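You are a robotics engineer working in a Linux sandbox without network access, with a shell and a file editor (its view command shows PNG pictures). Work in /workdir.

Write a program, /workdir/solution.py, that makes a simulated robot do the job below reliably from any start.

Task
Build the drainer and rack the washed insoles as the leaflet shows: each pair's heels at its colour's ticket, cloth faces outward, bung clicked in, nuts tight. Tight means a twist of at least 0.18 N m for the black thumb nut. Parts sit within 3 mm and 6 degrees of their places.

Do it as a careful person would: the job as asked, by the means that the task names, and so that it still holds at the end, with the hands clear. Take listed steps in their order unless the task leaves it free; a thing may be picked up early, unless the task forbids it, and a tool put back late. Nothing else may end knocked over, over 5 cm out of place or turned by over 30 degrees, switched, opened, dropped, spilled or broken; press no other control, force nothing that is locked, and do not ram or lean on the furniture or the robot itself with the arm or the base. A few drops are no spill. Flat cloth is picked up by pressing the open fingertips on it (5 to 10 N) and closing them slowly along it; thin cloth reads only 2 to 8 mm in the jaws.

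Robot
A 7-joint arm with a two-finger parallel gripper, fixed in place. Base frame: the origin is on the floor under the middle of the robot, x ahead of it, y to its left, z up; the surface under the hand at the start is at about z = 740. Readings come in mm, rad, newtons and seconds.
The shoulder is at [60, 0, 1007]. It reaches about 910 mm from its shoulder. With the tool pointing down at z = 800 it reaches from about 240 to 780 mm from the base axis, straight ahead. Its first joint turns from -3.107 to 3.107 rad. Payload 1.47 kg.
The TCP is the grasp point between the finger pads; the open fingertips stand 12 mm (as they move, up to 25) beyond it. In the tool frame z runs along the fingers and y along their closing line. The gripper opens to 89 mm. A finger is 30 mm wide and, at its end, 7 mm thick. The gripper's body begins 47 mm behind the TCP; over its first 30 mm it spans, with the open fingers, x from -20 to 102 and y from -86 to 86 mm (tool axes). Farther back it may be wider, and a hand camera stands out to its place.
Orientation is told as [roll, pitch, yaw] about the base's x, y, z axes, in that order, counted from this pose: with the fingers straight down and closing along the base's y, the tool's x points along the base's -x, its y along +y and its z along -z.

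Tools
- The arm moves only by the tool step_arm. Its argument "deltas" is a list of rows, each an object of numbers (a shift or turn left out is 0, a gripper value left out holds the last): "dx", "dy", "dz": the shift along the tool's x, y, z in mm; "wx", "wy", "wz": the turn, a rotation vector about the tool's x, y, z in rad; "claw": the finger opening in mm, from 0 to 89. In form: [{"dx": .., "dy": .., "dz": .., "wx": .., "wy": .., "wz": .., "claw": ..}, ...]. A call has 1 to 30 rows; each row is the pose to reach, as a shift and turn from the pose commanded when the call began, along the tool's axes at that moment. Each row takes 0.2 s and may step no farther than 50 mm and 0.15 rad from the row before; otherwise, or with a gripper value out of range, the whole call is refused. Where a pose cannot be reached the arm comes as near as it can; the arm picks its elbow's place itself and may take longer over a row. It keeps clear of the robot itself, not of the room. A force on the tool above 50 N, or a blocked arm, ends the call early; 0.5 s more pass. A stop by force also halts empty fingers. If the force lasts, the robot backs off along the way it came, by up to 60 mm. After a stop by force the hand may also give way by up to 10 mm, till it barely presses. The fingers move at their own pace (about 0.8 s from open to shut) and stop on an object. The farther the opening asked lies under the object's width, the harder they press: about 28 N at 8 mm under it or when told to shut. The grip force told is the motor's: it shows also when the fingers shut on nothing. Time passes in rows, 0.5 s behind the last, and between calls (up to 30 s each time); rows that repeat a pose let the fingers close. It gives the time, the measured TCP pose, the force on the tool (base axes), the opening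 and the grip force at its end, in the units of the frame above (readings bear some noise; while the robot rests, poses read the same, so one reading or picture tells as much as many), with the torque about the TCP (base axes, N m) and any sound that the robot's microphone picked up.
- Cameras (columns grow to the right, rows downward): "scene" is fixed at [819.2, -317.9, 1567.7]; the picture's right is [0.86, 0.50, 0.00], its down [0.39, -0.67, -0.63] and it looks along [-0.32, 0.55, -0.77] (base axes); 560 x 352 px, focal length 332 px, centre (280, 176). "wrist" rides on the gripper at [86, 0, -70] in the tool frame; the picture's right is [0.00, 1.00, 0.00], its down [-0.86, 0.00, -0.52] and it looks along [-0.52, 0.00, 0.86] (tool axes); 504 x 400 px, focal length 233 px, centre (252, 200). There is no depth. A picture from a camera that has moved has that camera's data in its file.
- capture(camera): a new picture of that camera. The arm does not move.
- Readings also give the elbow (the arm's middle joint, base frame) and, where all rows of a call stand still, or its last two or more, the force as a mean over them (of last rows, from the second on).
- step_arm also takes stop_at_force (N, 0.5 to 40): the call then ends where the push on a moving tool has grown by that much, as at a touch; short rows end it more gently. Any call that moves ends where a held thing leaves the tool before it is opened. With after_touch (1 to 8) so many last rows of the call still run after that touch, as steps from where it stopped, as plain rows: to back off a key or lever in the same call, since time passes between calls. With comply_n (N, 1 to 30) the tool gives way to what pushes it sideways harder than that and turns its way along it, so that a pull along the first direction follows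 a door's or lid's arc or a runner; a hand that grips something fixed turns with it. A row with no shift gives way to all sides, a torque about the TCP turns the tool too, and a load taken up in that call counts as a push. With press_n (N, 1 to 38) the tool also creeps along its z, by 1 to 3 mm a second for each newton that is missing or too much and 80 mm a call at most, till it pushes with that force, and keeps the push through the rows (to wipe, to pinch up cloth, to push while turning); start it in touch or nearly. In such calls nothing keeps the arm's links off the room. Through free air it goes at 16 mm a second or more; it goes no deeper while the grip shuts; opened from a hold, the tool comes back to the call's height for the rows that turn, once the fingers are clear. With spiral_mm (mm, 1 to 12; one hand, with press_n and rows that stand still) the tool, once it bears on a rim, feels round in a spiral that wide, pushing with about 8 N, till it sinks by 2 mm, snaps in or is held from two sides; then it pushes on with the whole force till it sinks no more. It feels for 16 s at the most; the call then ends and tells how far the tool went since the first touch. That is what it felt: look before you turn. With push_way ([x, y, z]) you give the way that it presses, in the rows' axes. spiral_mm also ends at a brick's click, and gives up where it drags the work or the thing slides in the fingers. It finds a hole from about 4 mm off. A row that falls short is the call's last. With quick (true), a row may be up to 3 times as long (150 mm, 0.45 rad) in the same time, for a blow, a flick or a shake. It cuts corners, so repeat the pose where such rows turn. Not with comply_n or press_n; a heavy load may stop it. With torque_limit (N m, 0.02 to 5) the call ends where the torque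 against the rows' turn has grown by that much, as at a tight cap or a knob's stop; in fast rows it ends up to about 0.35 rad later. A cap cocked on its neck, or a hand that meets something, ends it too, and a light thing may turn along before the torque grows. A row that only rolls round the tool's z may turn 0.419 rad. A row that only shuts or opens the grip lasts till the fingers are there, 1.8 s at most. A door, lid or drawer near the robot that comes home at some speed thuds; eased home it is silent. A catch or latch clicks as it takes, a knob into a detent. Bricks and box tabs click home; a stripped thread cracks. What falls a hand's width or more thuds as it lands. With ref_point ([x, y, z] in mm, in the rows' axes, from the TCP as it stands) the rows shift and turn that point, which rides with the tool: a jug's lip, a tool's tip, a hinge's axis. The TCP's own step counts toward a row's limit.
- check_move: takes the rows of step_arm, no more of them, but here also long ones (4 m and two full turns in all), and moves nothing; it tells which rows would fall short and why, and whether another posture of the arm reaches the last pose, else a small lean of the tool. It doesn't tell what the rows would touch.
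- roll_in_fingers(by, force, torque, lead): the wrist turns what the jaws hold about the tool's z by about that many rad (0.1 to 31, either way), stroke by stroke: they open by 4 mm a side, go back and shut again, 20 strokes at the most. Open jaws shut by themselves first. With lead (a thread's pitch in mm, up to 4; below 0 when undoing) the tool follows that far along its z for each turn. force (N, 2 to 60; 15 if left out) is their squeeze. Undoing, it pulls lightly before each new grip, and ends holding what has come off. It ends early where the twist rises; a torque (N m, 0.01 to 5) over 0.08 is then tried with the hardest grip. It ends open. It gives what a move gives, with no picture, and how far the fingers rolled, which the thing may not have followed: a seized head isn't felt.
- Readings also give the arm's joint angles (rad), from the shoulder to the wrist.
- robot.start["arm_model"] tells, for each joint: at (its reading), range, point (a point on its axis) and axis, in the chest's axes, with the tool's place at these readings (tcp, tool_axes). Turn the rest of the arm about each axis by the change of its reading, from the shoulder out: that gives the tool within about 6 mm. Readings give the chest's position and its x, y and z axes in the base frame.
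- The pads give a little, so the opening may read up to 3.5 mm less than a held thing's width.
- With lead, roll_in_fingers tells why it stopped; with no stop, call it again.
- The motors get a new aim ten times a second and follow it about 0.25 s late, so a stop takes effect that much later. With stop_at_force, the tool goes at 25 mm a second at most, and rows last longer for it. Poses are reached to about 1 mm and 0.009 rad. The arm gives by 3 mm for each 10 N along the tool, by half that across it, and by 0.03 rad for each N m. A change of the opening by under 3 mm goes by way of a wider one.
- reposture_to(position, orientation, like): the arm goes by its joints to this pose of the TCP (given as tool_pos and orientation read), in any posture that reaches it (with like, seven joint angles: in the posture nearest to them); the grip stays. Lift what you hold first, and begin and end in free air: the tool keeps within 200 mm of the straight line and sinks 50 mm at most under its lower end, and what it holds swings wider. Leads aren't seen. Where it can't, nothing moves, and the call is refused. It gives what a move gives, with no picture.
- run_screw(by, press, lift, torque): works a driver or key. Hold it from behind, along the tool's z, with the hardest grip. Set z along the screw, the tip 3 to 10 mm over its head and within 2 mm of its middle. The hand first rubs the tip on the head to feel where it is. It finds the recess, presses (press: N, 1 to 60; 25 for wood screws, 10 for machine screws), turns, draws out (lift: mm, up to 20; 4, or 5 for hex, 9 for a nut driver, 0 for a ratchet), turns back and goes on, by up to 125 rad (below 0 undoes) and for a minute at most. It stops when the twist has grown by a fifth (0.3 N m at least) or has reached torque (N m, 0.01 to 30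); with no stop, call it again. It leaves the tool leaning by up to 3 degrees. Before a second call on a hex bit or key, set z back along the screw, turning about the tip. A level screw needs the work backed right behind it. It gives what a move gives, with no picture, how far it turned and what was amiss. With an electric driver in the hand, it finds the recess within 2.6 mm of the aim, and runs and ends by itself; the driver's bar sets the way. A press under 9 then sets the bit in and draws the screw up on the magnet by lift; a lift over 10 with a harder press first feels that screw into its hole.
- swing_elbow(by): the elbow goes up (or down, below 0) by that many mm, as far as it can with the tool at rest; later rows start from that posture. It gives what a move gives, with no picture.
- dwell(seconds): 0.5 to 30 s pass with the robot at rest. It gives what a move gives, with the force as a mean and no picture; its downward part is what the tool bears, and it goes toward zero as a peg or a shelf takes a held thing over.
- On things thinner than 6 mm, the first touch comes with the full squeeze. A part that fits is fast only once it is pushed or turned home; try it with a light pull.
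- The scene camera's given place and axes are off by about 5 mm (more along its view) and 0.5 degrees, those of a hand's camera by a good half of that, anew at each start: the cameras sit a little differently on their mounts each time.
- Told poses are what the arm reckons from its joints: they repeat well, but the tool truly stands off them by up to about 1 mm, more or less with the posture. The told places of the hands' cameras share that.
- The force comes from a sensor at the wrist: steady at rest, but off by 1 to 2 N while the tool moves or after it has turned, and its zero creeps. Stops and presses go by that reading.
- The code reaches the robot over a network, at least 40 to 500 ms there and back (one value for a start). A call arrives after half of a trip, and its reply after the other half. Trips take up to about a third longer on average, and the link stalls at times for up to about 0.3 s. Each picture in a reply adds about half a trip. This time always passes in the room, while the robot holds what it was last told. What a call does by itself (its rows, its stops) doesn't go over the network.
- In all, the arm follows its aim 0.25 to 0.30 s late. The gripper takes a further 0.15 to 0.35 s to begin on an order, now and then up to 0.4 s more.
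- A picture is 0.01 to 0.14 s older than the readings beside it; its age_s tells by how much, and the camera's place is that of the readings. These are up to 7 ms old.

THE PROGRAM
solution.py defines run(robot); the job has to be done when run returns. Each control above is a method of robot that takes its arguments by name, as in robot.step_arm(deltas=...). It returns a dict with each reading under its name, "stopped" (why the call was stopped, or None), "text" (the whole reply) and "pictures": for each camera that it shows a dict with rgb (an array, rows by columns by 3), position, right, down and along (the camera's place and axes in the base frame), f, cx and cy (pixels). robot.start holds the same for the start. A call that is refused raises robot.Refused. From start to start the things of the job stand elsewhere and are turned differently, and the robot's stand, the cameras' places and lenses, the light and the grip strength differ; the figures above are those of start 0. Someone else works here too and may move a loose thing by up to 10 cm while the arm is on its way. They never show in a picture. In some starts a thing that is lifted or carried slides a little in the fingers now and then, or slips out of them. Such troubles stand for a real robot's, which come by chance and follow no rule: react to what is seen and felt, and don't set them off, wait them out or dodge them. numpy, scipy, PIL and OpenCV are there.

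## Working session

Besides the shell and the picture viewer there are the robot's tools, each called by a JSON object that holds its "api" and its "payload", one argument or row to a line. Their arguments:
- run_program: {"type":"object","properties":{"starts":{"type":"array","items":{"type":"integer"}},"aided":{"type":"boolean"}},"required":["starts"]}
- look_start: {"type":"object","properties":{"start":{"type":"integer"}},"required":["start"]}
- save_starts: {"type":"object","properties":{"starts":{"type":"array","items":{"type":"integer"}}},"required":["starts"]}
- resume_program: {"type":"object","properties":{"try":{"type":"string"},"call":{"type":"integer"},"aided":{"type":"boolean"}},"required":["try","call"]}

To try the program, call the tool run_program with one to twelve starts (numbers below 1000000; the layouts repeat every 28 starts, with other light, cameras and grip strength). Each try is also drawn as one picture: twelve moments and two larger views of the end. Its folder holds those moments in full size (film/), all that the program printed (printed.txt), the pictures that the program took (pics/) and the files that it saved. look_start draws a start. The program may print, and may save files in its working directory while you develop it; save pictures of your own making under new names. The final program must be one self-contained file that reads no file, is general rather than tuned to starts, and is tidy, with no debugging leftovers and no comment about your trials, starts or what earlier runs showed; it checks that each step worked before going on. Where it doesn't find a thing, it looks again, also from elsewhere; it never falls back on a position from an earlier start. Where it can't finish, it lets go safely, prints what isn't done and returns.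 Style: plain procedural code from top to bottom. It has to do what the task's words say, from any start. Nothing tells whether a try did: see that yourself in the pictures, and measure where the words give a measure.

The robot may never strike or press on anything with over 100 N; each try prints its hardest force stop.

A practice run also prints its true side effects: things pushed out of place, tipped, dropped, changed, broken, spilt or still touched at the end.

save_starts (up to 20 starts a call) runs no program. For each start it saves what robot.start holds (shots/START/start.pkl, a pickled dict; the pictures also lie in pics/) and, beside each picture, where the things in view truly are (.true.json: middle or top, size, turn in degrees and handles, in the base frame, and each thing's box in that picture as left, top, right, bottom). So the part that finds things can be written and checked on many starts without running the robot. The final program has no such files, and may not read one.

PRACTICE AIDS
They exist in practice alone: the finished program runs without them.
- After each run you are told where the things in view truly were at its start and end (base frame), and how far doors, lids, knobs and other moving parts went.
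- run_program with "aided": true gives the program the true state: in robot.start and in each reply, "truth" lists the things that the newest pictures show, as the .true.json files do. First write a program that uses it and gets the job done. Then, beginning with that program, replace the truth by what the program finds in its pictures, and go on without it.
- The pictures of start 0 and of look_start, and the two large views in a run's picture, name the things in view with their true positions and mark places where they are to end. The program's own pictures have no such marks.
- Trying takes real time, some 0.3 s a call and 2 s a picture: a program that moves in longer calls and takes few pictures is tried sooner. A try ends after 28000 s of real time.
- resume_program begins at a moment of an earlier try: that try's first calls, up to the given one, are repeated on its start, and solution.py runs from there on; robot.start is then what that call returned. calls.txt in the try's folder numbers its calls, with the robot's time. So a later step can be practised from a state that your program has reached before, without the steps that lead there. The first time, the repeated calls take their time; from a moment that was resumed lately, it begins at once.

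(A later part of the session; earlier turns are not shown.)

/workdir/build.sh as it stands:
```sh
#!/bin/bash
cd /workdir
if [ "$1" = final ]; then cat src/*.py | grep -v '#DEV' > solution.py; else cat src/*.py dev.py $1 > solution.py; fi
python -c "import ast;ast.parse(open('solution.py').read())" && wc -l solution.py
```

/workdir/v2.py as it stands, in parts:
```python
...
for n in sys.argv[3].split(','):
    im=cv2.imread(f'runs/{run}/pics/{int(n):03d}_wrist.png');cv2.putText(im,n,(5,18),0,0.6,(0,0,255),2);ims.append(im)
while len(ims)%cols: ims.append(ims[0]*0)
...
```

View /workdir/v/a.png

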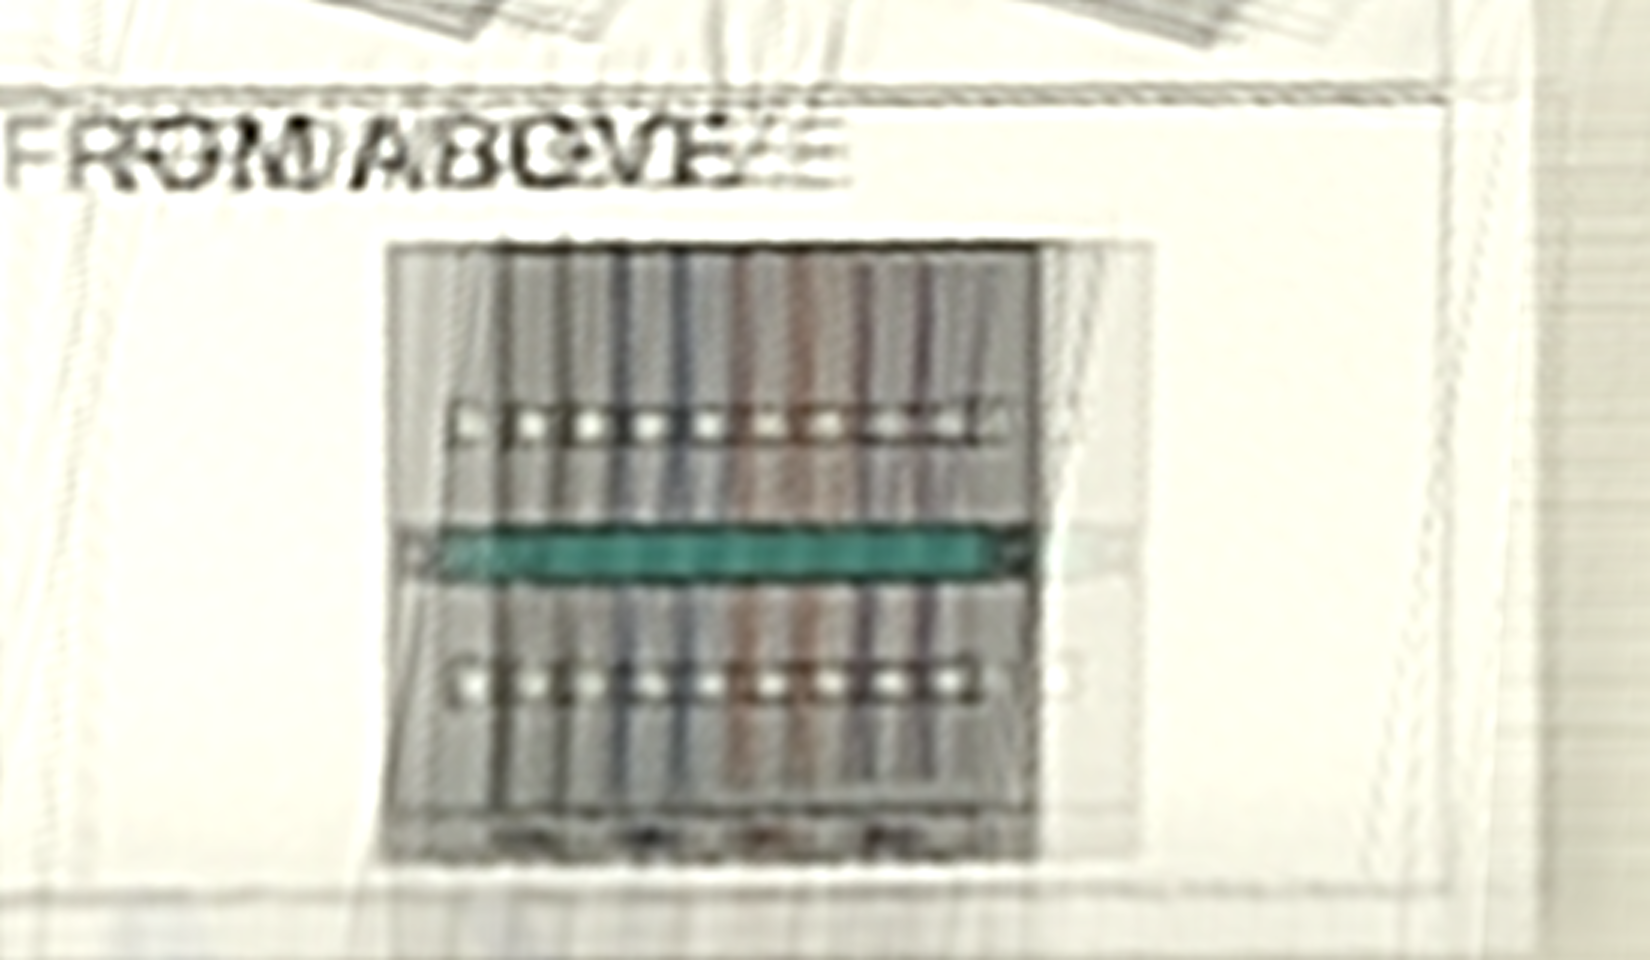

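```bash
cd /workdir && ls runs/040_start500/pics | grep wrist.png | sed 's/_wrist.png//' | sort -n | tr '\n' ' ' | cut -c1-900; echo; cat h.py; cat runs/040_start500/pics/003_wrist.json; sed -n 365,452p runs/040_start500/calls.txt | awk '{printf "%s %s %s| ", $1,$2,$4}'
```

```text
000 003 007 010 014 017 021 024 028 032 035 039 043 047 054 060 066 073 079 085 090 093 097 100 105 111 115 121 130 143 148 160 163 167 172 177 183 190 198 210 213 216 222 232 248 252 255 260 270 282 285 290 301 304 307 310 313 317 322 329 341 344 349 358 380 383 388 396 407 411 416 423 435 438 441 446 454 466 469 474 489 492 495 500 508 519 522 527 541 544 547 552 563 572 575 580 594 597 600 605 612 624 627 632 645 648 651 657 664 675 678 681 687 696 711 714 717 723 731 742 746 749 754 765 782 785 790 797 809 812 817 827 862 865 870 878 972 977 985 1097 1100 1103 1106 1111 1116 1119 1122 1127 1132 1137 1143 1148 1151 1154 1158 1163 1168 1174 1179 1183 1186 1190 1195 1200 1206 1211 1214 1217 1221 1226 1231 1238 1243 1246 1249 1253 1258 1263 1269 1274 1277 1280 1284 1289 1294 1301 1306 1309 1312 1316 1321 1326 1332 1337 1340 1343 1347 1352 1357 1364 1369 1372 1375 1379 1384 1389 1395 1400

import pickle,time,sys,glob
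for f in sorted(glob.glob('/workdir/src/*.py')): exec(compile(open(f).read(),f,'exec'))
exec(open('/workdir/dev.py').read())
from u import save,grid
np.set_printoptions(suppress=True,precision=2,linewidth=190)
def T4(R,p):
    H=np.eye(4);H[:3,:3]=Rotation.from_matrix(R).as_matrix();H[:3,3]=p;return H
def load9(s):
    P,T=pickle.load(open(f'runs/009_start{s}/pics.pkl','rb'))
    THINGS.clear();STATE.update(table=740.,gain=np.ones(3))
    p=P[0];STATE['mount']=inv(T4(p['tR'],p['tp']))@T4(np.c_[p['right'],p['down'],p['along']],p['position'])
    return [view_of(p,T4(p['tR'],p['tp']),p['w']) for p in P],T
def draw(v,k=2,things=None):
    im=cv2.resize(np.uint8(np.clip(v['soft'],0,255)),None,fx=k,fy=k,interpolation=cv2.INTER_CUBIC)
    for t in things or THINGS:
        e=seen_edges(v,t)
        for q,c in zip(project(v,apply(t['pose'],e[0])),e[2]): cv2.circle(im,tuple(np.int32((q+.5)*k)),1 if k>1.5 else 0,(255,0,0) if norm(c)>105 else (0,0,255),-1)
    return im
def show(f): return f'{f[0,3]:.1f} {f[1,3]:.1f} {f[2,3]:.1f} {np.degrees(yaw_of(f)):.1f}'
import json,os
def replay(run,n):
    """state and view at look n (1-based)"""
    L=pickle.load(open(f'runs/{run}/looks.pkl','rb'));l=L[n-1]
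    F=sorted(glob.glob(f'runs/{run}/pics/*wrist.png'),key=lambda f:int(f.split('/')[-1].split('_')[0]));f=F[n-1+len(F)-len(L)];p=json.load(open(f.replace('.png','.json')));p['rgb']=cv2.imread(f)[:,:,::-1]
    THINGS[:]=[dict(model(t['kind'],t['colour']),**t) for t in l['things']]
    for t in THINGS: t['base']=None if t['base'] is None else THINGS[t['base']]
    STATE.update({k:l[k] for k in('tool','opening','mount','table','gain','in_hand','ahead','width')},held=THINGS[l['held'].index(True)] if any(l['held']) else None,aim=l['tool'])
    v=view_of(p,l['tool'],l['opening']);v['p']=p;return v
AM=pickle.load(open('shots/0/start.pkl','rb'))['arm_model']
def fk(q):
    T=np.eye(4)
    for a,b,p,x in zip(q,AM['at'],AM['point'],AM['axis']): T=T@pose(*p)@twist(turn=unit(np.array(x))*(a-b))@pose(*-np.array(p))
    return pose(z=1007)@T@T4(np.array(AM['tool_axes']).T,AM['tcp'])
def state(run,n):
    l=pickle.load(open(f'runs/{run}/looks.pkl','rb'))[n-1]
    THINGS[:]=[dict(model(t['kind'],t['colour']),**t) for t in l['things']]
    for t in THINGS: t['base']=None if t['base'] is None else THINGS[t['base']]
    STATE.update({k:l[k] for k in('tool','opening','mount','table','gain','in_hand','ahead','width','spread')},held=None,aim=l['tool'],arm=AM)
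{"position": [570.9, 76.3, 1231.2], "right": [0.1466, -0.9891, -0.0022], "down": [-0.9849, -0.1462, 0.093], "along": [-0.0923, -0.0115, -0.9957], "f": 233.1, "cx": 252.0, "cy": 200.0, "age_s": 0.017}365 620.8 reposture_to| 366 622.0 dwell| 367 622.1 capture| 368 625.7 step_arm| 369 627.9 reposture_to| 370 629.1 step_arm| 371 630.2 dwell| 372 630.4 capture| 373 631.6 step_arm| 374 634.1 step_arm| 375 635.7 step_arm| 376 638.0 step_arm| 377 648.4 step_arm| 378 649.6 dwell| 379 649.8 capture| 380 650.9 step_arm| 381 653.6 step_arm| 382 657.5 step_arm| 383 660.1 step_arm| 384 661.5 step_arm| 385 662.8 step_arm| 386 664.1 step_arm| 387 666.0 step_arm| 388 668.7 reposture_to| 389 669.9 dwell| 390 670.1 capture| 391 672.0 reposture_to| 392 673.1 dwell| 393 673.3 capture| 394 675.4 reposture_to| 395 676.6 dwell| 396 676.8 capture| 397 679.5 step_arm| 398 681.9 reposture_to| 399 683.0 step_arm| 400 684.1 dwell| 401 684.3 capture| 402 685.7 step_arm| 403 688.2 step_arm| 404 689.5 step_arm| 405 691.8 step_arm| 406 701.5 step_arm| 407 702.7 dwell| 408 702.9 capture| 409 703.9 step_arm| 410 706.6 step_arm| 411 710.5 step_arm| 412 712.7 step_arm| 413 714.0 step_arm| 414 715.3 step_arm| 415 716.6 step_arm| 416 718.4 step_arm| 417 719.3 step_arm| 418 722.0 reposture_to| 419 723.2 dwell| 420 723.4 capture| 421 725.4 reposture_to| 422 726.6 dwell| 423 726.8 capture| 424 730.1 step_arm| 425 733.0 reposture_to| 426 734.1 step_arm| 427 735.3 dwell| 428 735.5 capture| 429 736.7 step_arm| 430 739.2 step_arm| 431 740.5 step_arm| 432 741.5 step_arm| 433 742.4 step_arm| 434 743.4 step_arm| 435 744.9 step_arm| 436 746.2 step_arm| 437 747.5 step_arm| 438 748.8 step_arm| 439 750.7 step_arm| 440 753.5 reposture_to| 441 754.7 dwell| 442 754.9 capture| 443 756.9 reposture_to| 444 758.1 dwell| 445 758.3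 capture| 446 760.9 reposture_to| 447 762.1 dwell| 448 762.3 capture| 449 765.8 step_arm| 450 768.0 reposture_to| 451 769.1 step_arm| 452 770.3 dwell| 
```

```bash
cd /workdir && cat > v2.py <<'EOF'
import sys,cv2,glob,numpy as np
cols=int(sys.argv[1]);run=sys.argv[2];ims=[]
F=sorted(glob.glob(f'runs/{run}/pics/*wrist.png'),key=lambda f:int(f.split('/')[-1].split('_')[0]))
for n in sys.argv[3].split(','):
    im=cv2.imread(F[int(n)]);cv2.putText(im,n,(5,18),0,0.6,(0,0,255),2);ims.append(im)
while len(ims)%cols: ims.append(ims[0]*0)
cv2.imwrite('v/a.png',np.vstack([np.hstack(ims[i:i+cols]) for i in range(0,len(ims),cols)]))
EOF
python v2.py 3 040_start500 75,77,78,79,80,81,141,142,143; ./build.sh
```

```text
2033 solution.py
```

View /workdir/v/a.png

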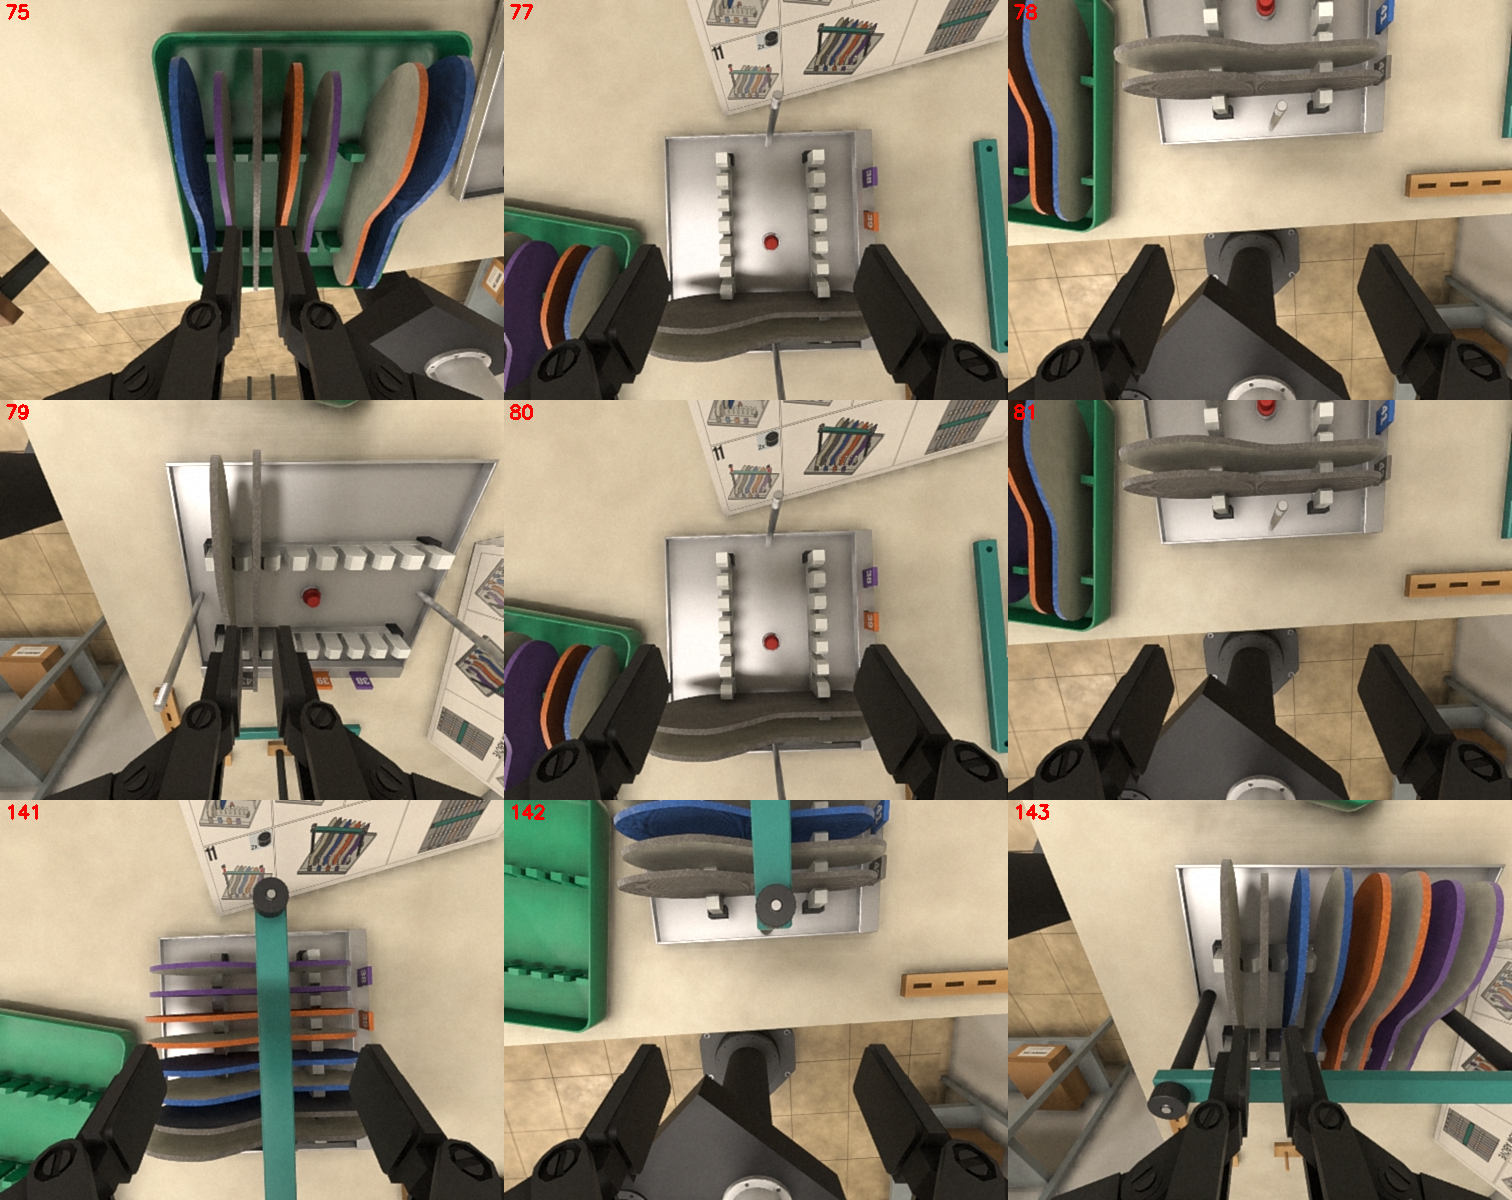

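```bash
cd /workdir && python v2.py 4 040_start500 84,86,87,89,92,94,95,100,103,108,113,118
```

```text
(no output)
```

View /workdir/v/a.png

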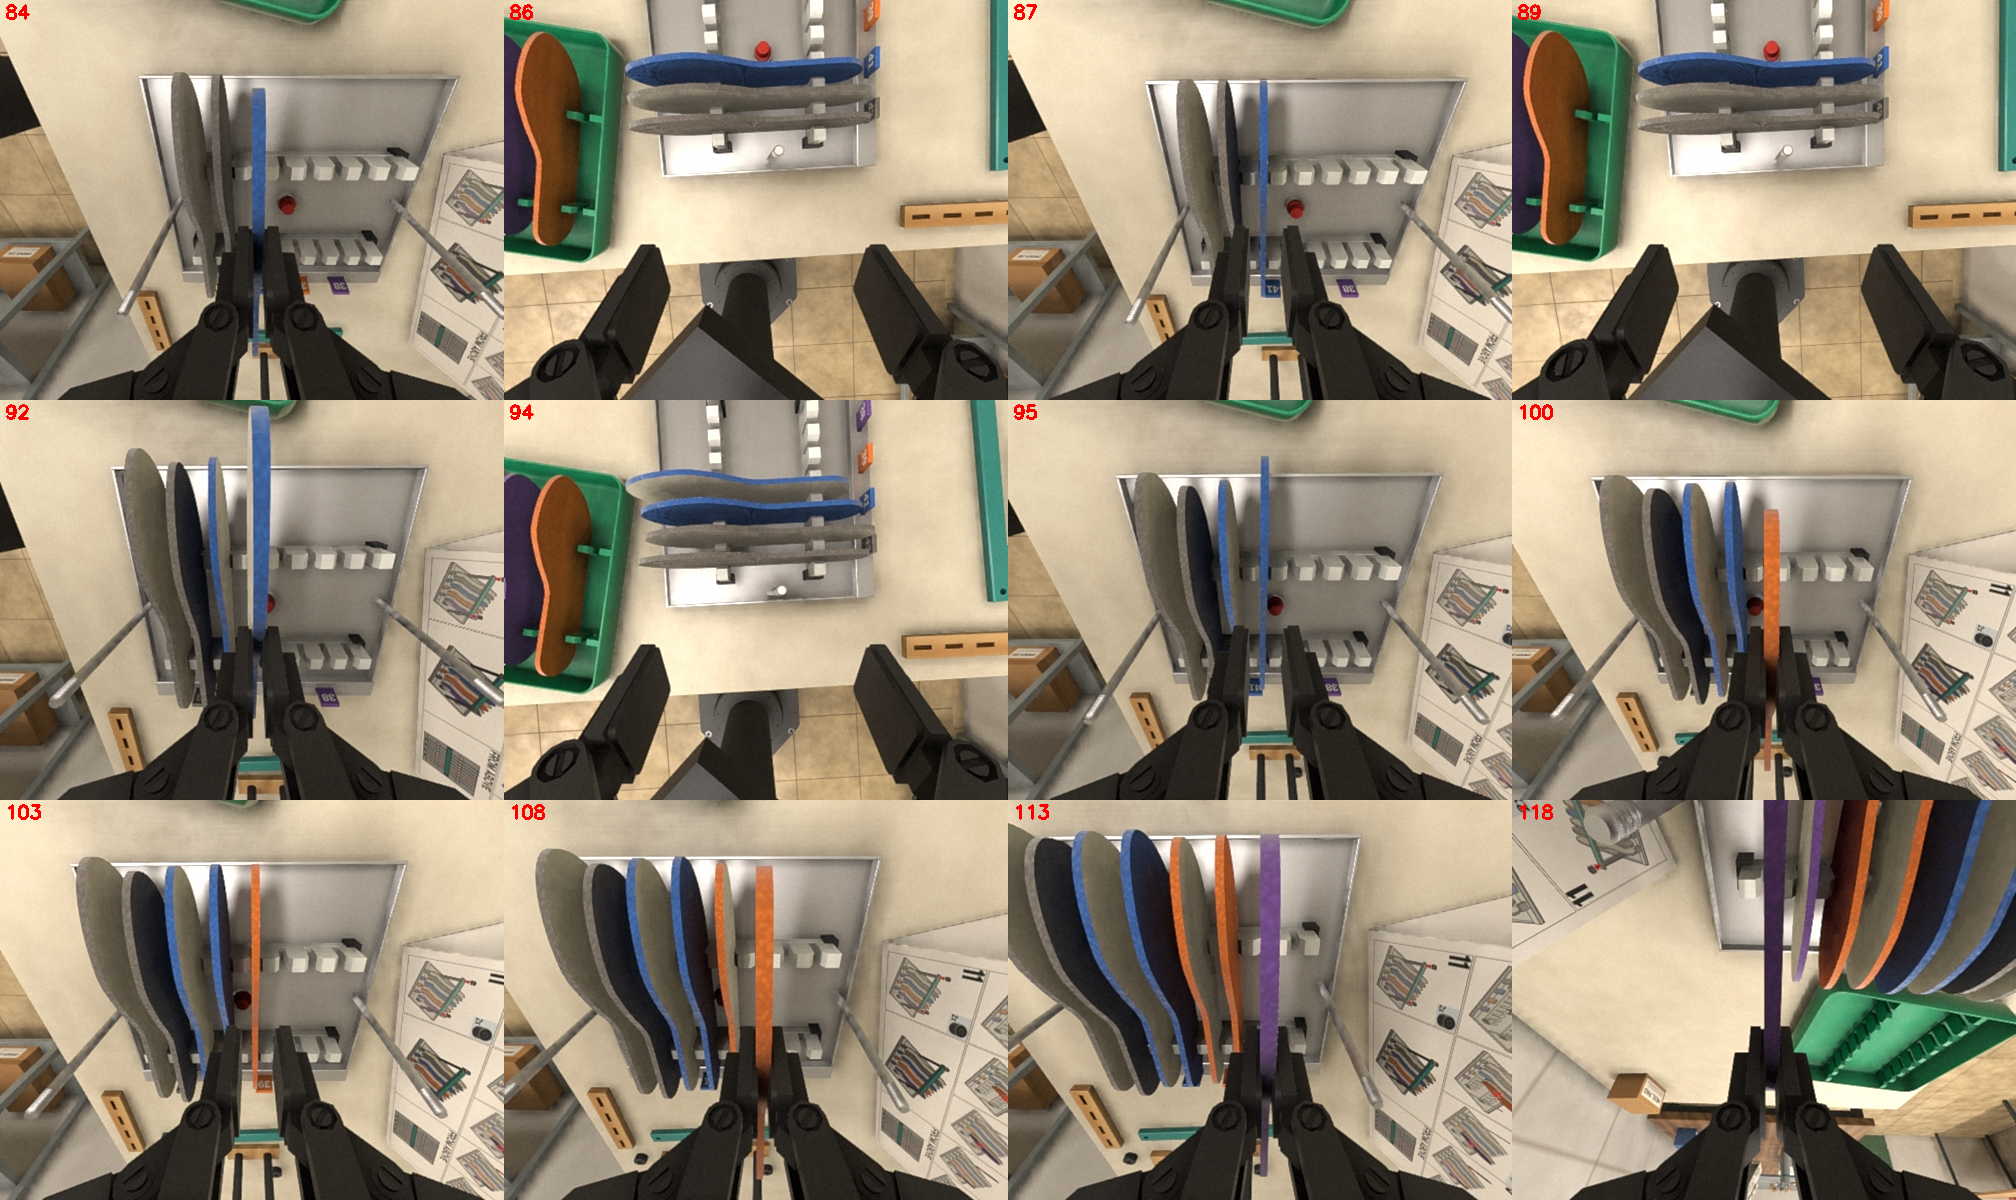

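```bash
cd /workdir && cat src/f_plan.py | sed -n 1,200p
```

```text
# ---------------------------------------------------------------- choosing grips

@functools.lru_cache
def hand_boxes(opening):
    """The hand as boxes in the tool frame (least and greatest corner): four for the fingers, two for their links."""
    half, tip = opening / 2, fingertip(opening)
    boxes = [[(-wide, side * half, low), (wide, side * (half + thick), high)] for wide, thick, low, high in
             ((15, 9, tip - 24, tip), (15, 14, tip - 45, tip - 24), (20, 42, -100, tip - 45)) for side in (-1, 1)]
    boxes += [[(-38, -52, -150), (38, 52, -47)], [(-58, -52, -125), (-35, 52, -72)],
              [(35, -24, -150), (99, 24, -58)], [(35, -24, -150), (114, 24, -76)]]
    return np.sort(np.array(boxes, float), 1)


def gaps(boxes, points):
    """For each box how near the points come to it; below 0 where one is inside."""
    outside = np.maximum(boxes[:, None, 0] - points, points - boxes[:, None, 1])
    return (norm(np.maximum(outside, 0), axis=2) + np.minimum(outside.max(2), 0)).min(1, initial=99)


def obstacles_for(part):
    """Points on all the other things, on the pegs of the posts' stand and on the robot's own foot."""
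    foot = [np.c_[circle(75, *SHOULDER[:2]), np.full(20, z)] for z in np.arange(STATE['table'], SHOULDER[2] + 60, 20)]
    pegs = [apply(item['pose'], lattice((-33, -27, 27, 33), (-3, 3), range(10, 56, 9)))
            for item in THINGS if item['kind'] == 'stand']
    return np.vstack(foot + pegs + [apply(item['pose'], item['points']) for item in others_than(part)])


def lowest_of(tool, opening):
    """The height of the lowest corner of each of the hand's boxes."""
    return tool[2, 3] + (hand_boxes(opening) * tool[2, :3]).min(1).sum(1)


def crowding(tool, opening, obstacles):
    """A cost for how near the hand and arm come to the obstacles and the table; infinite where they would touch."""
    boxes, local = hand_boxes(opening), apply(inv(tool), obstacles)
    near = gaps(boxes, local[np.all((local > (-80, -110, -170)) & (local < (140, 110, 45)), 1)])
    lowest = lowest_of(tool, opening) - STATE['table']
    lowest[:4] -= ground_at(apply(tool, lattice((-15, 15), (-opening / 2 - 8, opening / 2 + 8), [fingertip(opening)])))
    links = posture(tool)[2]
    high = obstacles[obstacles[:, 2] > links[:, 2].min() - 80]
    body = min(near[4:].min(), lowest[4:].min() - FLOOR, links[:, 2].min() - STATE['table'] - 58,
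               norm(links[:, None] - high, axis=2).min(initial=999) - 58)
    if near[:4].min() < 0.5 or lowest[:4].min() < 0.5 or body < 4:
        return np.inf
    lacking = np.subtract((4, 4, 2, 16), (near[:2].min(), near[:4].min(), lowest[:4].min(), body))
    return np.maximum(lacking, 0) @ (0.4, 0.1, 0.3, 0.06)


def backed(tool, distance):
    """The tool drawn back along its pads, as nearly upward as they allow."""
    slope = tool[2, 1]
    return pose(*distance * unit((0, 0, 1) - slope * tool[:3, 1] - slope ** 2 * tool[:3, 2])) @ tool


def visit_cost(tool, opening, obstacles, height):
    """The cost of a tool pose and of the way to it from above, which is straight up to the given height."""
    if lowest_of(tool, opening).min() < STATE['table']:
        return np.inf
    cost, worst = strain(tool) + strain(raised(tool, height)), 0
    for frame in [tool, backed(tool, 16)] + way_up(backed(tool, 32), 100) if cost < np.inf else []:
        worst = max(worst, crowding(frame, opening, obstacles) if strain(frame) < np.inf else np.inf)
        if worst == np.inf:
            break
    return cost + worst


def grip_at(x, low, heading, pitch, corner, width):
    """The tool with its fingertips down to the given height; pitched, they meet the part toward their lower corner."""
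    corner *= np.clip(pitch / 0.4, -1, 1)
    place = (x, 0, low + (15 - abs(corner)) * abs(np.sin(pitch)))
    return tool_at(place, heading, pitch) @ pose(corner, 0, -fingertip(width))


def grips_of(part):
    """Ways to hold a part, cheapest first: cost, the tool's pose in the part's frame, and the width gripped."""
    kind = part['kind']
    if kind == 'insole':
        top = np.array(SOLE[4:19]) * PAIRS[part['colour']] / 258
        spots = [(abs(x - 30) / 150, x, np.interp(x, *top.T) - 24, 0, 6) for x in (-75, -45, -15, 30, 45, 60, 75)]
    elif kind in ROUND:
        low, width = dict(bung=(10.5, 15), nut=(2.5, 27), post=(104, 18))[kind]
        spots = [(0, 0, low, yaw, width) for yaw in np.arange(12) * np.pi / 12]
    else:
        spots = dict(comb=[(abs(x) / 60, x, 22, 0, 14) for x in range(-112, 113, 28)],
                     handle=[(abs(x) / 60, x, 2, 0, 26) for x in range(-60, 61, 30)],
                     ticket=[(0, 0, 19, 0, 6), (1, 0, 19, np.pi / 2, 24)])[kind]
    pitches = 0.14 * (np.arange(-2, 6) if kind in HALF_SPAN else np.arange(-6, 8))
    grips = [(cost + 1.5 * abs(pitch), grip_at(x, low, yaw + flip, pitch, 0 if kind == 'insole' else 7, width), width)
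             for cost, x, low, yaw, width in spots for flip in (0, np.pi) for pitch in pitches]
    return sorted(grips, key=lambda grip: grip[0])


def fallen_grips(part):
    """More ways to hold a fallen part, from all round; a corner of the pads leaves room to turn it up."""
    # Each spot: cost, point gripped, axis of closing, width, and how far it is from the pads' middle and tip.
    size = PAIRS.get(part['colour'], 0) / 258
    spots = dict(bung=[(0, (0, 0, 7.5), 0, 22, 7, 3)],
                 insole=[(1, (x * size, 0, z * size), 1, 6, 0, -depth) for depth in (4, 18)
                         for x, z in ((-100, 29), (62, 56), (100, 48))]
                 + [(2, (110 * size, 0, 46 * size), 2, 74 * size, 0, 2)]
                 + [(-x / 100, (x, 0, 29 * size), 2, 58 * size, corner, 1.2)
                    for x in (-25, -55, -85) for corner in (0, 13)],
                 nut=[(1.5, (0, 0, z), 0, 27, 4.5, 1) for z in (2.7, 10)]
                 + [(0, (0, 0, 6.3), 0, 27, corner, 3.5) for corner in (0, 7)],
                 post=[(abs(z - 115) / 100, (0, 0, z), 0, 18, 10, 4.5) for z in (115, 90, 65, 40, 15)],
                 ticket=[(0, (0, 0, 30), 0, 24, 13.5, 1.2), (1, (0, 0, 10), 0, 24, 10, 1.2),
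                         (1, (0, 0, 20), 2, 40, 6, 1.2), (0, (0, 0, 30), 1, 6, 8, 4), (1, (0, 0, 10), 1, 6, 8, 4)],
                 comb=[(abs(x) / 40, (x, 0, 24), axis, width, corner, 5) for x in range(-112, 113, 28)
                       for axis, width, corner in ((2, 48, 0), (2, 48, 10), (1, 14, 0))],
                 handle=[(abs(x) / 60, (x, 0, 6), axis, width, 0, 4) for x in range(-120, 121, 30)
                         for axis, width in ((1, 26), (2, 12))]).get(part['kind'], [])
    across = pose(yaw=np.pi / 2), np.eye(4), twist(turn=(np.pi / 2, 0, 0))
    return [(1 + cost, pose(*point) @ across[axis] @ tool_at((0, 0, 0), flip, pitch)
             @ pose(side, 0, depth - fingertip(width)), width) for cost, point, axis, width, corner, depth in spots
            for flip in (0, np.pi) for side in {-corner, corner} for pitch in np.arange(-44, 44) * np.pi / 44]


def rough_grips(part):
    """Grips from above across a small part, any way round, to get it out of a tight place; it may turn in them."""
    points, grips = apply(part['pose'], part['points']), []
    low = max(points[:, 2].min() + 1.8, points[:, 2].max() - 15)
    for heading, pitch, side in lattice(np.arange(24) * np.pi / 12, np.arange(-3, 4) * 0.14, (-12, -6, 0, 6, 12)):
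        frame = pose(*middle_of(part)[:2], 0, yaw_of(first_of('pan')['pose']) + heading)
        width = 2 * round(abs(apply(inv(frame), points)[:, 1]).max())
        tool = frame @ grip_at(side, low, 0, pitch, 13, width)
        grips.append((2 + 3 * abs(pitch) + abs(side) / 10, inv(part['pose']) @ tool, width))
    return grips


def turns_of(part):
    """The ways in which a part may be turned as it goes into its seat; an insole may only lean a little."""
    if part['kind'] == 'insole':
        return [twist((0, 14 * lean, 0), (lean, 0, 0)) for lean in (0, -0.035, 0.035)]
    count = 24 if part['kind'] in ROUND else 2
    return [pose(yaw=2 * np.pi * i / count) for i in range(count)]


def leaned(grip, lean, width):
    """The grip leaned sideways about its fingertips, which reaches farther."""
    tips = pose(z=fingertip(width))
    return grip @ tips @ twist((0, 0, -min(width / 2 + 6, 16) * abs(lean)), (lean, 0, 0)) @ inv(tips)


def may_end(part, tool, width):
    """Whether a part might be set down with the tool so: not leaning too far, and above the table."""
    return (abs(tool[2, 1]) < (0.9 if part['kind'] == 'insole' else 0.6) and tool[2, 2] < 0.3
            and lowest_of(tool, width).min() > STATE['table'] + 0.5)


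def choose_grip(part, grips, targets, height, leans=(0,), least=np.inf):
    """The cheapest way to hold a part that serves both where it is and at one of the targets, or None."""
    obstacles, plan, lift, arrivals = obstacles_for(part), None, FREEING.get(part['kind'], 20), {}
    tools = [(cost + 10 * abs(lean) + 3 * abs((part['pose'] @ grip)[2, 1]), grip, width, lean)
             for cost, grip, width in grips if (part['pose'] @ grip)[2, 2] < 0.3
             and any(may_end(part, target @ grip, width) for target in targets)
             and gaps(hand_boxes(width)[6:], apply(inv(grip), part['points'])).min() > 3
             for lean in leans if abs(lean) * width < 1.5 or part['colour'] not in PAIRS]
    for cost, grip, width, lean in sorted(tools, key=lambda tool: tool[0]):
        tool = part['pose'] @ leaned(grip, lean, width)
        if cost > 0.75 * least:
            break
        if lowest_of(tool, width).min() < STATE['table'] or crowding(tool, width, obstacles) == np.inf:
            continue
        taking, opening = min((visit_cost(tool, width + play, obstacles, lift) + tightness, min(width + play, 89))
                              for play, tightness in ((5, 1), (10, 0.05), (20, 0)))
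        cost += taking + sum(2 for miss in part['misses']
                             if norm((tool - miss)[:3, 3]) < 12 and abs(tool[:3, 1] @ miss[:3, 1]) > 0.9)
        for target in targets if cost < least else ():
            end = target @ grip
            key = tuple(np.round(end, 2).ravel())
            if key not in arrivals:
                arrivals[key] = visit_cost(end, width + 10, obstacles, height) if may_end(part, end, width) else np.inf
                arrivals[key] += 40 * abs(end[2, 1]) * (part['kind'] != 'insole' or target[2, 2] > 0.9)
            if cost + arrivals[key] < least:
                least = cost + arrivals[key]
                plan = dict(grip=grip, lean=lean, width=width, opening=opening, target=target)
    dev(' plan', least, plan and (plan['grip'][:3, 3], np.arcsin(plan['grip'][2, 0]), plan['lean'])) #DEV
    return plan


def present_rest(part):
    """The part tilted as it is now, resting with its middle over the origin."""
    lowest = apply(part['pose'], part['points'])[:, 2].min()
    return pose(yaw=-yaw_of(part['pose'])) @ pose(*-middle_of(part)[:2], -lowest) @ part['pose']


def spins_for(part, rest):
    """The turns about the upright with which a part at rest takes up about the same room."""
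    count = 2 if np.ptp(apply(rest, part['points'])[:, :2], axis=0).max() > 60 else 8
    return [pose(yaw=2 * np.pi * i / count) for i in range(count)]


def free_spots(part, rest):
    """Poses for a part at rest on the bare table, spread out between the other things, the roomiest first."""
    obstacles, points, spots, spread = obstacles_for(part), apply(rest, part['points']), [], []
    bounds = np.array([[(*points.min(0)[:2], -9), (*points.max(0)[:2], 999)]])
    corners = lattice(*bounds[0].T[:2], [0])
    for radius, bearing, yaw in lattice(range(360, 641, 40), STATE['ahead'] + np.arange(-1.2, 1.2, 0.05), np.arange(6)):
        frame = pose(*SHOULDER[:2], STATE['table'], bearing) @ pose(radius, yaw=yaw * np.pi / 6)
        if inland(apply(frame, corners)).min() > 5 and not ground_at(frame[:3, 3]):
```

```bash
cd /workdir && cat > v3.py <<'EOF'
import sys,cv2,glob,numpy as np
cols=int(sys.argv[1]);run=sys.argv[2];ims=[];x0,y0,x1,y1,k=map(int,sys.argv[4].split(','))
F=sorted(glob.glob(f'runs/{run}/pics/*wrist.png'),key=lambda f:int(f.split('/')[-1].split('_')[0]))
for n in sys.argv[3].split(','):
    im=cv2.resize(cv2.imread(F[int(n)])[y0:y1,x0:x1],None,fx=k,fy=k,interpolation=cv2.INTER_CUBIC);cv2.putText(im,n,(5,18),0,0.6,(0,0,255),2);ims.append(im)
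while len(ims)%cols: ims.append(ims[0]*0)
cv2.imwrite('v/a.png',np.vstack([np.hstack(ims[i:i+cols]) for i in range(0,len(ims),cols)]))
EOF
python v3.py 2 040_start500 81,86,89,94 100,30,400,190,3; sed -n 449,545p runs/040_start500/calls.txt | awk '{printf "%s %s %s| ", $1,$2,substr($4,1,3)}'; cat src/e_arm.py | sed -n '/^def note/,$p'
```

```text
449 765.8 ste| 450 768.0 rep| 451 769.1 ste| 452 770.3 dwe| 453 770.5 cap| 454 771.8 ste| 455 774.1 ste| 456 775.5 ste| 457 777.8 ste| 458 787.8 ste| 459 789.0 dwe| 460 789.1 cap| 461 790.2 ste| 462 792.9 ste| 463 796.6 ste| 464 798.3 ste| 465 799.6 ste| 466 800.9 ste| 467 802.2 ste| 468 804.2 ste| 469 806.9 rep| 470 808.1 dwe| 471 808.3 cap| 472 810.4 rep| 473 811.5 dwe| 474 811.7 cap| 475 815.0 ste| 476 817.8 rep| 477 818.9 ste| 478 820.0 dwe| 479 820.2 cap| 480 821.5 ste| 481 824.1 ste| 482 825.4 ste| 483 826.3 ste| 484 827.2 ste| 485 828.7 ste| 486 830.0 ste| 487 831.4 ste| 488 832.9 ste| 489 834.6 ste| 490 837.3 rep| 491 838.5 dwe| 492 838.7 cap| 493 840.7 rep| 494 841.9 dwe| 495 842.1 cap| 496 844.2 rep| 497 845.4 dwe| 498 845.6 cap| 499 848.3 ste| 500 850.5 rep| 501 851.6 ste| 502 852.8 dwe| 503 853.0 cap| 504 854.3 ste| 505 856.8 ste| 506 858.3 ste| 507 860.6 ste| 508 872.9 ste| 509 874.6 ste| 510 876.0 rep| 511 877.5 ste| 512 878.7 dwe| 513 878.9 cap| 514 880.1 ste| 515 882.5 ste| 516 883.8 ste| 517 885.2 ste| 518 886.3 ste| 519 888.2 ste| 520 891.1 rep| 521 892.3 dwe| 522 892.5 cap| 523 894.7 rep| 524 895.9 dwe| 525 896.1 cap| 526 899.6 ste| 527 902.4 rep| 528 903.6 ste| 529 904.8 dwe| 530 905.1 cap| 531 906.4 ste| 532 908.9 ste| 533 910.2 ste| 534 911.1 ste| 535 912.6 ste| 536 914.2 ste| 537 915.5 ste| 538 916.8 ste| 539 918.3 ste| 540 920.2 ste| 541 923.0 rep| 542 924.2 dwe| 543 924.4 cap| 544 926.6 rep| 545 927.7 dwe|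 def note(reply):
    tool = twist(reply['tool_pos'], Rotation.from_euler('xyz', reply['orientation']).as_rotvec())
    STATE.update(tool=tool @ pose(yaw=np.pi) @ DOWN, opening=reply['gripper_width'], force=np.array(reply['ft_force']),
                 torque=np.array(reply['wrist_torque']), joints=np.array(reply['joint angles']))
    dev_note(reply) #DEV
    return reply


def line(start, goal, pace):
    """Poses in even steps of at most pace (mm) from the start to the goal."""
    whole = inv(start) @ goal
    count = int(max(norm(whole[:3, 3]) / pace, norm(turn_of(whole)) / 0.14)) + 1
    return [start @ twist(whole[:3, 3] * part, turn_of(whole) * part) for part in np.arange(1, count + 1) / count]


def follow(path, claw=None, **options):
    """Run the tool through the poses and keep track of the pose commanded."""
    for first in range(0, len(path), 30):
        poses = path[first:first + 30]
        steps = [inv(STATE['aim']) @ frame for frame in poses]
        rows = [dict(zip(('dx', 'dy', 'dz', 'wx', 'wy', 'wz'), map(float, (*step[:3, 3], *turn_of(step)))),
                     **({} if claw is None else dict(claw=float(claw)))) for step in steps]
        reply = note(STATE['robot'].step_arm(deltas=rows, **options))
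        STATE['aim'] = poses[-1].copy()
        lag = inv(STATE['aim']) @ STATE['tool']
        if reply['stopped'] or 'press_n' in options or norm(lag[:3, 3]) > 15:
            axis = STATE['tool'][:3, 2]
            STATE['aim'] = (STATE['tool'] if norm(turn_of(lag)) > 0.03 else STATE['aim']).copy()
            STATE['aim'][:3, 3] = STATE['tool'][:3, 3] - 0.15 * (STATE['force'] + axis * (STATE['force'] @ axis))
            break
    check_grip()
    return reply


def check_grip():
    held = STATE['held']
    if held is not None and STATE['opening'] < 0.6 * STATE['width']:
        held['pose'] = STATE['tool'] @ STATE['in_hand']
        STATE.update(held=None, fell=True)
        raise RuntimeError('it slipped out of the fingers')


def move(goal, pace=45.0):
    """Move in a straight line through free air."""
    for _ in range(2):
        if follow(line(STATE['aim'], goal, pace))['stopped']:
            raise RuntimeError('a move was stopped')
        if norm(STATE['tool'][:3, 3] - goal[:3, 3]) < 3.5:
            return
        STATE['aim'] = STATE['tool']
    raise RuntimeError('a move fell short')


def feel(goal, force, pace=4.0):
    """Move toward the goal till the push grows by the force; tell whether it did."""
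    return bool(follow(line(STATE['aim'], goal, pace), stop_at_force=force)['stopped'])


def settle(goal, points, tolerance=0.5):
    """Trim the pose till the given points (tool frame) stand over their goals."""
    for _ in range(4):
        error = apply(goal, points) - apply(STATE['tool'], points)
        dev('  settle', error.ravel()) #DEV
        if norm(error[:, :2], axis=1).max() < tolerance and abs(error[:, 2]).max() < 1:
            break
        lag = inv(STATE['tool']) @ goal
        follow([STATE['aim'] @ twist(np.clip(0.8 * lag[:3, 3], -4, 4), np.clip(0.8 * turn_of(lag), -0.05, 0.05))])


def set_claw(opening):
    follow([STATE['aim']], claw=np.clip(opening, 0, 89))


def tool_of(joints):
    """The tool's pose at the given joint angles."""
    arm, frame = STATE['arm'], pose(z=SHOULDER[2])
    for angle, at, point, axis in zip(joints, arm['at'], np.array(arm['point']), np.array(arm['axis'])):
        frame = frame @ twist(point, unit(axis) * (angle - at)) @ pose(*-point)
    return frame @ twist(arm['tcp'], turn_of(np.array(arm['tool_axes']).T))


def hanging(tool):
    """The poses in which the held part may hang from the tool; an insole can sag about the pads."""
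    sags = () if STATE['held'] is None else (-0.2, 0.2) if STATE['held']['kind'] == 'insole' else [0]
    return [tool @ twist(turn=(0, sag, 0)) @ STATE['in_hand'] for sag in sags]


def clearance(tool, obstacles):
    """How near the hand, the forearm and what is held come to the obstacles and the table."""
    held, links = STATE['held'], posture(tool)[2]
    high = obstacles[obstacles[:, 2] > links[:, 2].min() - 80]
    room = [gaps(hand_boxes(STATE['opening']), apply(inv(tool), obstacles)).min(),
            lowest_of(tool, STATE['opening']).min() - STATE['table'],
            norm(links[:, None] - high, axis=2).min(initial=999) - 45]
    for frame in hanging(tool):
        room += [gaps(bounds_of(held)[None], apply(inv(frame), obstacles))[0],
                 apply(frame, held['points'])[:, 2].min() - STATE['table'] - 15]
    return min(room)


def swing_to(goal, splits=3):
    """Go by the joints, with the elbow up; a swing that is refused or would pass near something goes in two."""
    robot, joints, obstacles = STATE['robot'], posture(goal)[0], obstacles_for(STATE['held'])
    between = [tool_of(angles) for angles in np.linspace(STATE['joints'], joints, 17)]
    room = [clearance(frame, obstacles) for frame in between]
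    if not splits or min(room) > min(28, room[0] - 5, room[-1] - 5):
        angles = Rotation.from_matrix((goal @ DOWN @ pose(yaw=np.pi))[:3, :3]).as_euler('xyz')
        try:
            reply = note(robot.reposture_to(position=goal[:3, 3].tolist(), orientation=angles.tolist(),
                                            like=joints.tolist()))
            STATE['aim'] = STATE['tool'] if reply['stopped'] else goal
            check_grip()
            if reply['stopped']:
                raise RuntimeError(f"a swing was stopped ({reply['stopped']})")
            return
        except robot.Refused:
            dev('  refused', splits, STATE['joints'], joints) #DEV
            if not splits:
                move(goal)
                return
    dev('  split', min(room)) #DEV
    level = (between[0][2, 3] + between[-1][2, 3]) / 2
    swing_to(within_reach(raised(between[8], max(level - between[8][2, 3], 0) + 12 * splits)), splits - 1)
    swing_to(goal, splits - 1)


def way_up(tool, hang):
    """Poses from the tool's up to where something that hangs so far below it clears the rods and a comb on end."""
    tops = [item['pose'][2, 3] + 120 for item in others_than(STATE['held']) if on_end(item)]
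    rise = max(max(tops + [STATE['table'] + ROD_TOP]) + 40 + hang - tool[2, 3], 0)
    return [within_reach(raised(tool, height)) for height in np.linspace(0, rise, int(np.ceil(rise / 36)) + 1)]


def hang_of(tool):
    """How far the hand and what it holds reach below the TCP."""
    lows = [apply(frame, STATE['held']['points'])[:, 2].min() for frame in hanging(tool)]
    return tool[2, 3] - min([lowest_of(tool, 20).min() - 5] + lows)


def climb():
    path = way_up(STATE['aim'], hang_of(STATE['aim']))[1:]
    if path and follow(path)['stopped']:
        raise RuntimeError('the way up was stopped')


def lowest_clear(tool, obstacles):
    """The least height at which the loaded tool has room there."""
    height = STATE['table'] + hang_of(tool) + 320
    for step in (160, 80, 40, 20, 10, 5):
        if clearance(within_reach(raised(tool, height - step - tool[2, 3])), obstacles) > 24:
            height -= step
    return height


def inland(points):
    """How far points lie within the part of the table that the things were found on."""
    corners = STATE['spread'][:, 0]
    inward = unit(np.roll(corners, -1, 0) - corners) @ [[0, 1], [-1, 0]]
    return (points[..., :2] @ inward.T - np.sum(corners * inward, 1)).min(-1)


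def carry(goal):
    """Bring the held part to the goal, round what is tall and low over the rest; tell whether it got there."""
    start, joints, obstacles, routes = STATE['aim'], posture(goal)[0], obstacles_for(STATE['held']), []
    count = int(max(norm((goal - start)[:2, 3]) / 25, abs(joints - STATE['joints']).max() / 0.12)) + 2
    arc = [start] + [tool_of(angles) for angles in np.linspace(STATE['joints'], joints, count)[1:-1]] + [goal]
    for bulge in (0, 60, -60, 120, -120)[:1 + 2 * (count // 7)]:
        way = [pose(*out * unit((frame[:3, 3] - SHOULDER)[:2])) @ frame
               for frame, out in zip(arc, bulge * np.sin(np.linspace(0, np.pi, count)))]
        if not bulge or all(inland(frame[:3, 3]) > 40 and strain(frame) < 1 for frame in way[2:-2]):
            heights = maximum_filter1d([lowest_clear(frame, obstacles) for frame in way], 3)
            heights = np.minimum(np.maximum.accumulate(heights), np.maximum.accumulate(heights[::-1])[::-1])
            routes.append((heights.mean() + abs(bulge) / 10,
                           [within_reach(raised(frame, z - frame[2, 3])) for frame, z in zip(way, heights)]))
    way = [start] + min(routes, key=lambda route: route[0])[1] + [goal]
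    path = [frame for here, there in zip(way, way[1:]) for frame in line(here, there, 32)]
    dev('  carry', len(path), np.int32([r[0] - STATE['table'] for r in routes]), np.int32([f[2, 3] - STATE['table'] for f in way])[::3]); path = dev_carry(path) #DEV
    if follow(path)['stopped']:
        raise RuntimeError('the way was stopped')
    dev('  settle carried', STATE['joints'] - joints) #DEV
    return norm((STATE['tool'] - goal)[:3, 3]) < 4 and abs(STATE['joints'] - joints).max() < 0.8


def travel(goal):
    """Go to the goal; the empty hand goes up, over everything and down."""
    if STATE['held'] is not None and carry(goal):
        return
    climb()
    path = way_up(goal, hang_of(goal))[::-1]
    swing_to(path[0])
    if path[1:] and follow(path[1:])['stopped']:
        raise RuntimeError('the way down was stopped')


def look():
    note(STATE['robot'].dwell(seconds=0.5))
    check_grip()
    picture = STATE['robot'].capture(camera='wrist')['pictures']['wrist']
    if STATE['held'] is not None:
        STATE['held']['pose'] = STATE['tool'] @ STATE['in_hand']
    dev_look() #DEV
    return view_of(picture, STATE['tool'], STATE['opening'])


def look_from(tool):
    travel(within_reach(tool))
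    return look()
```

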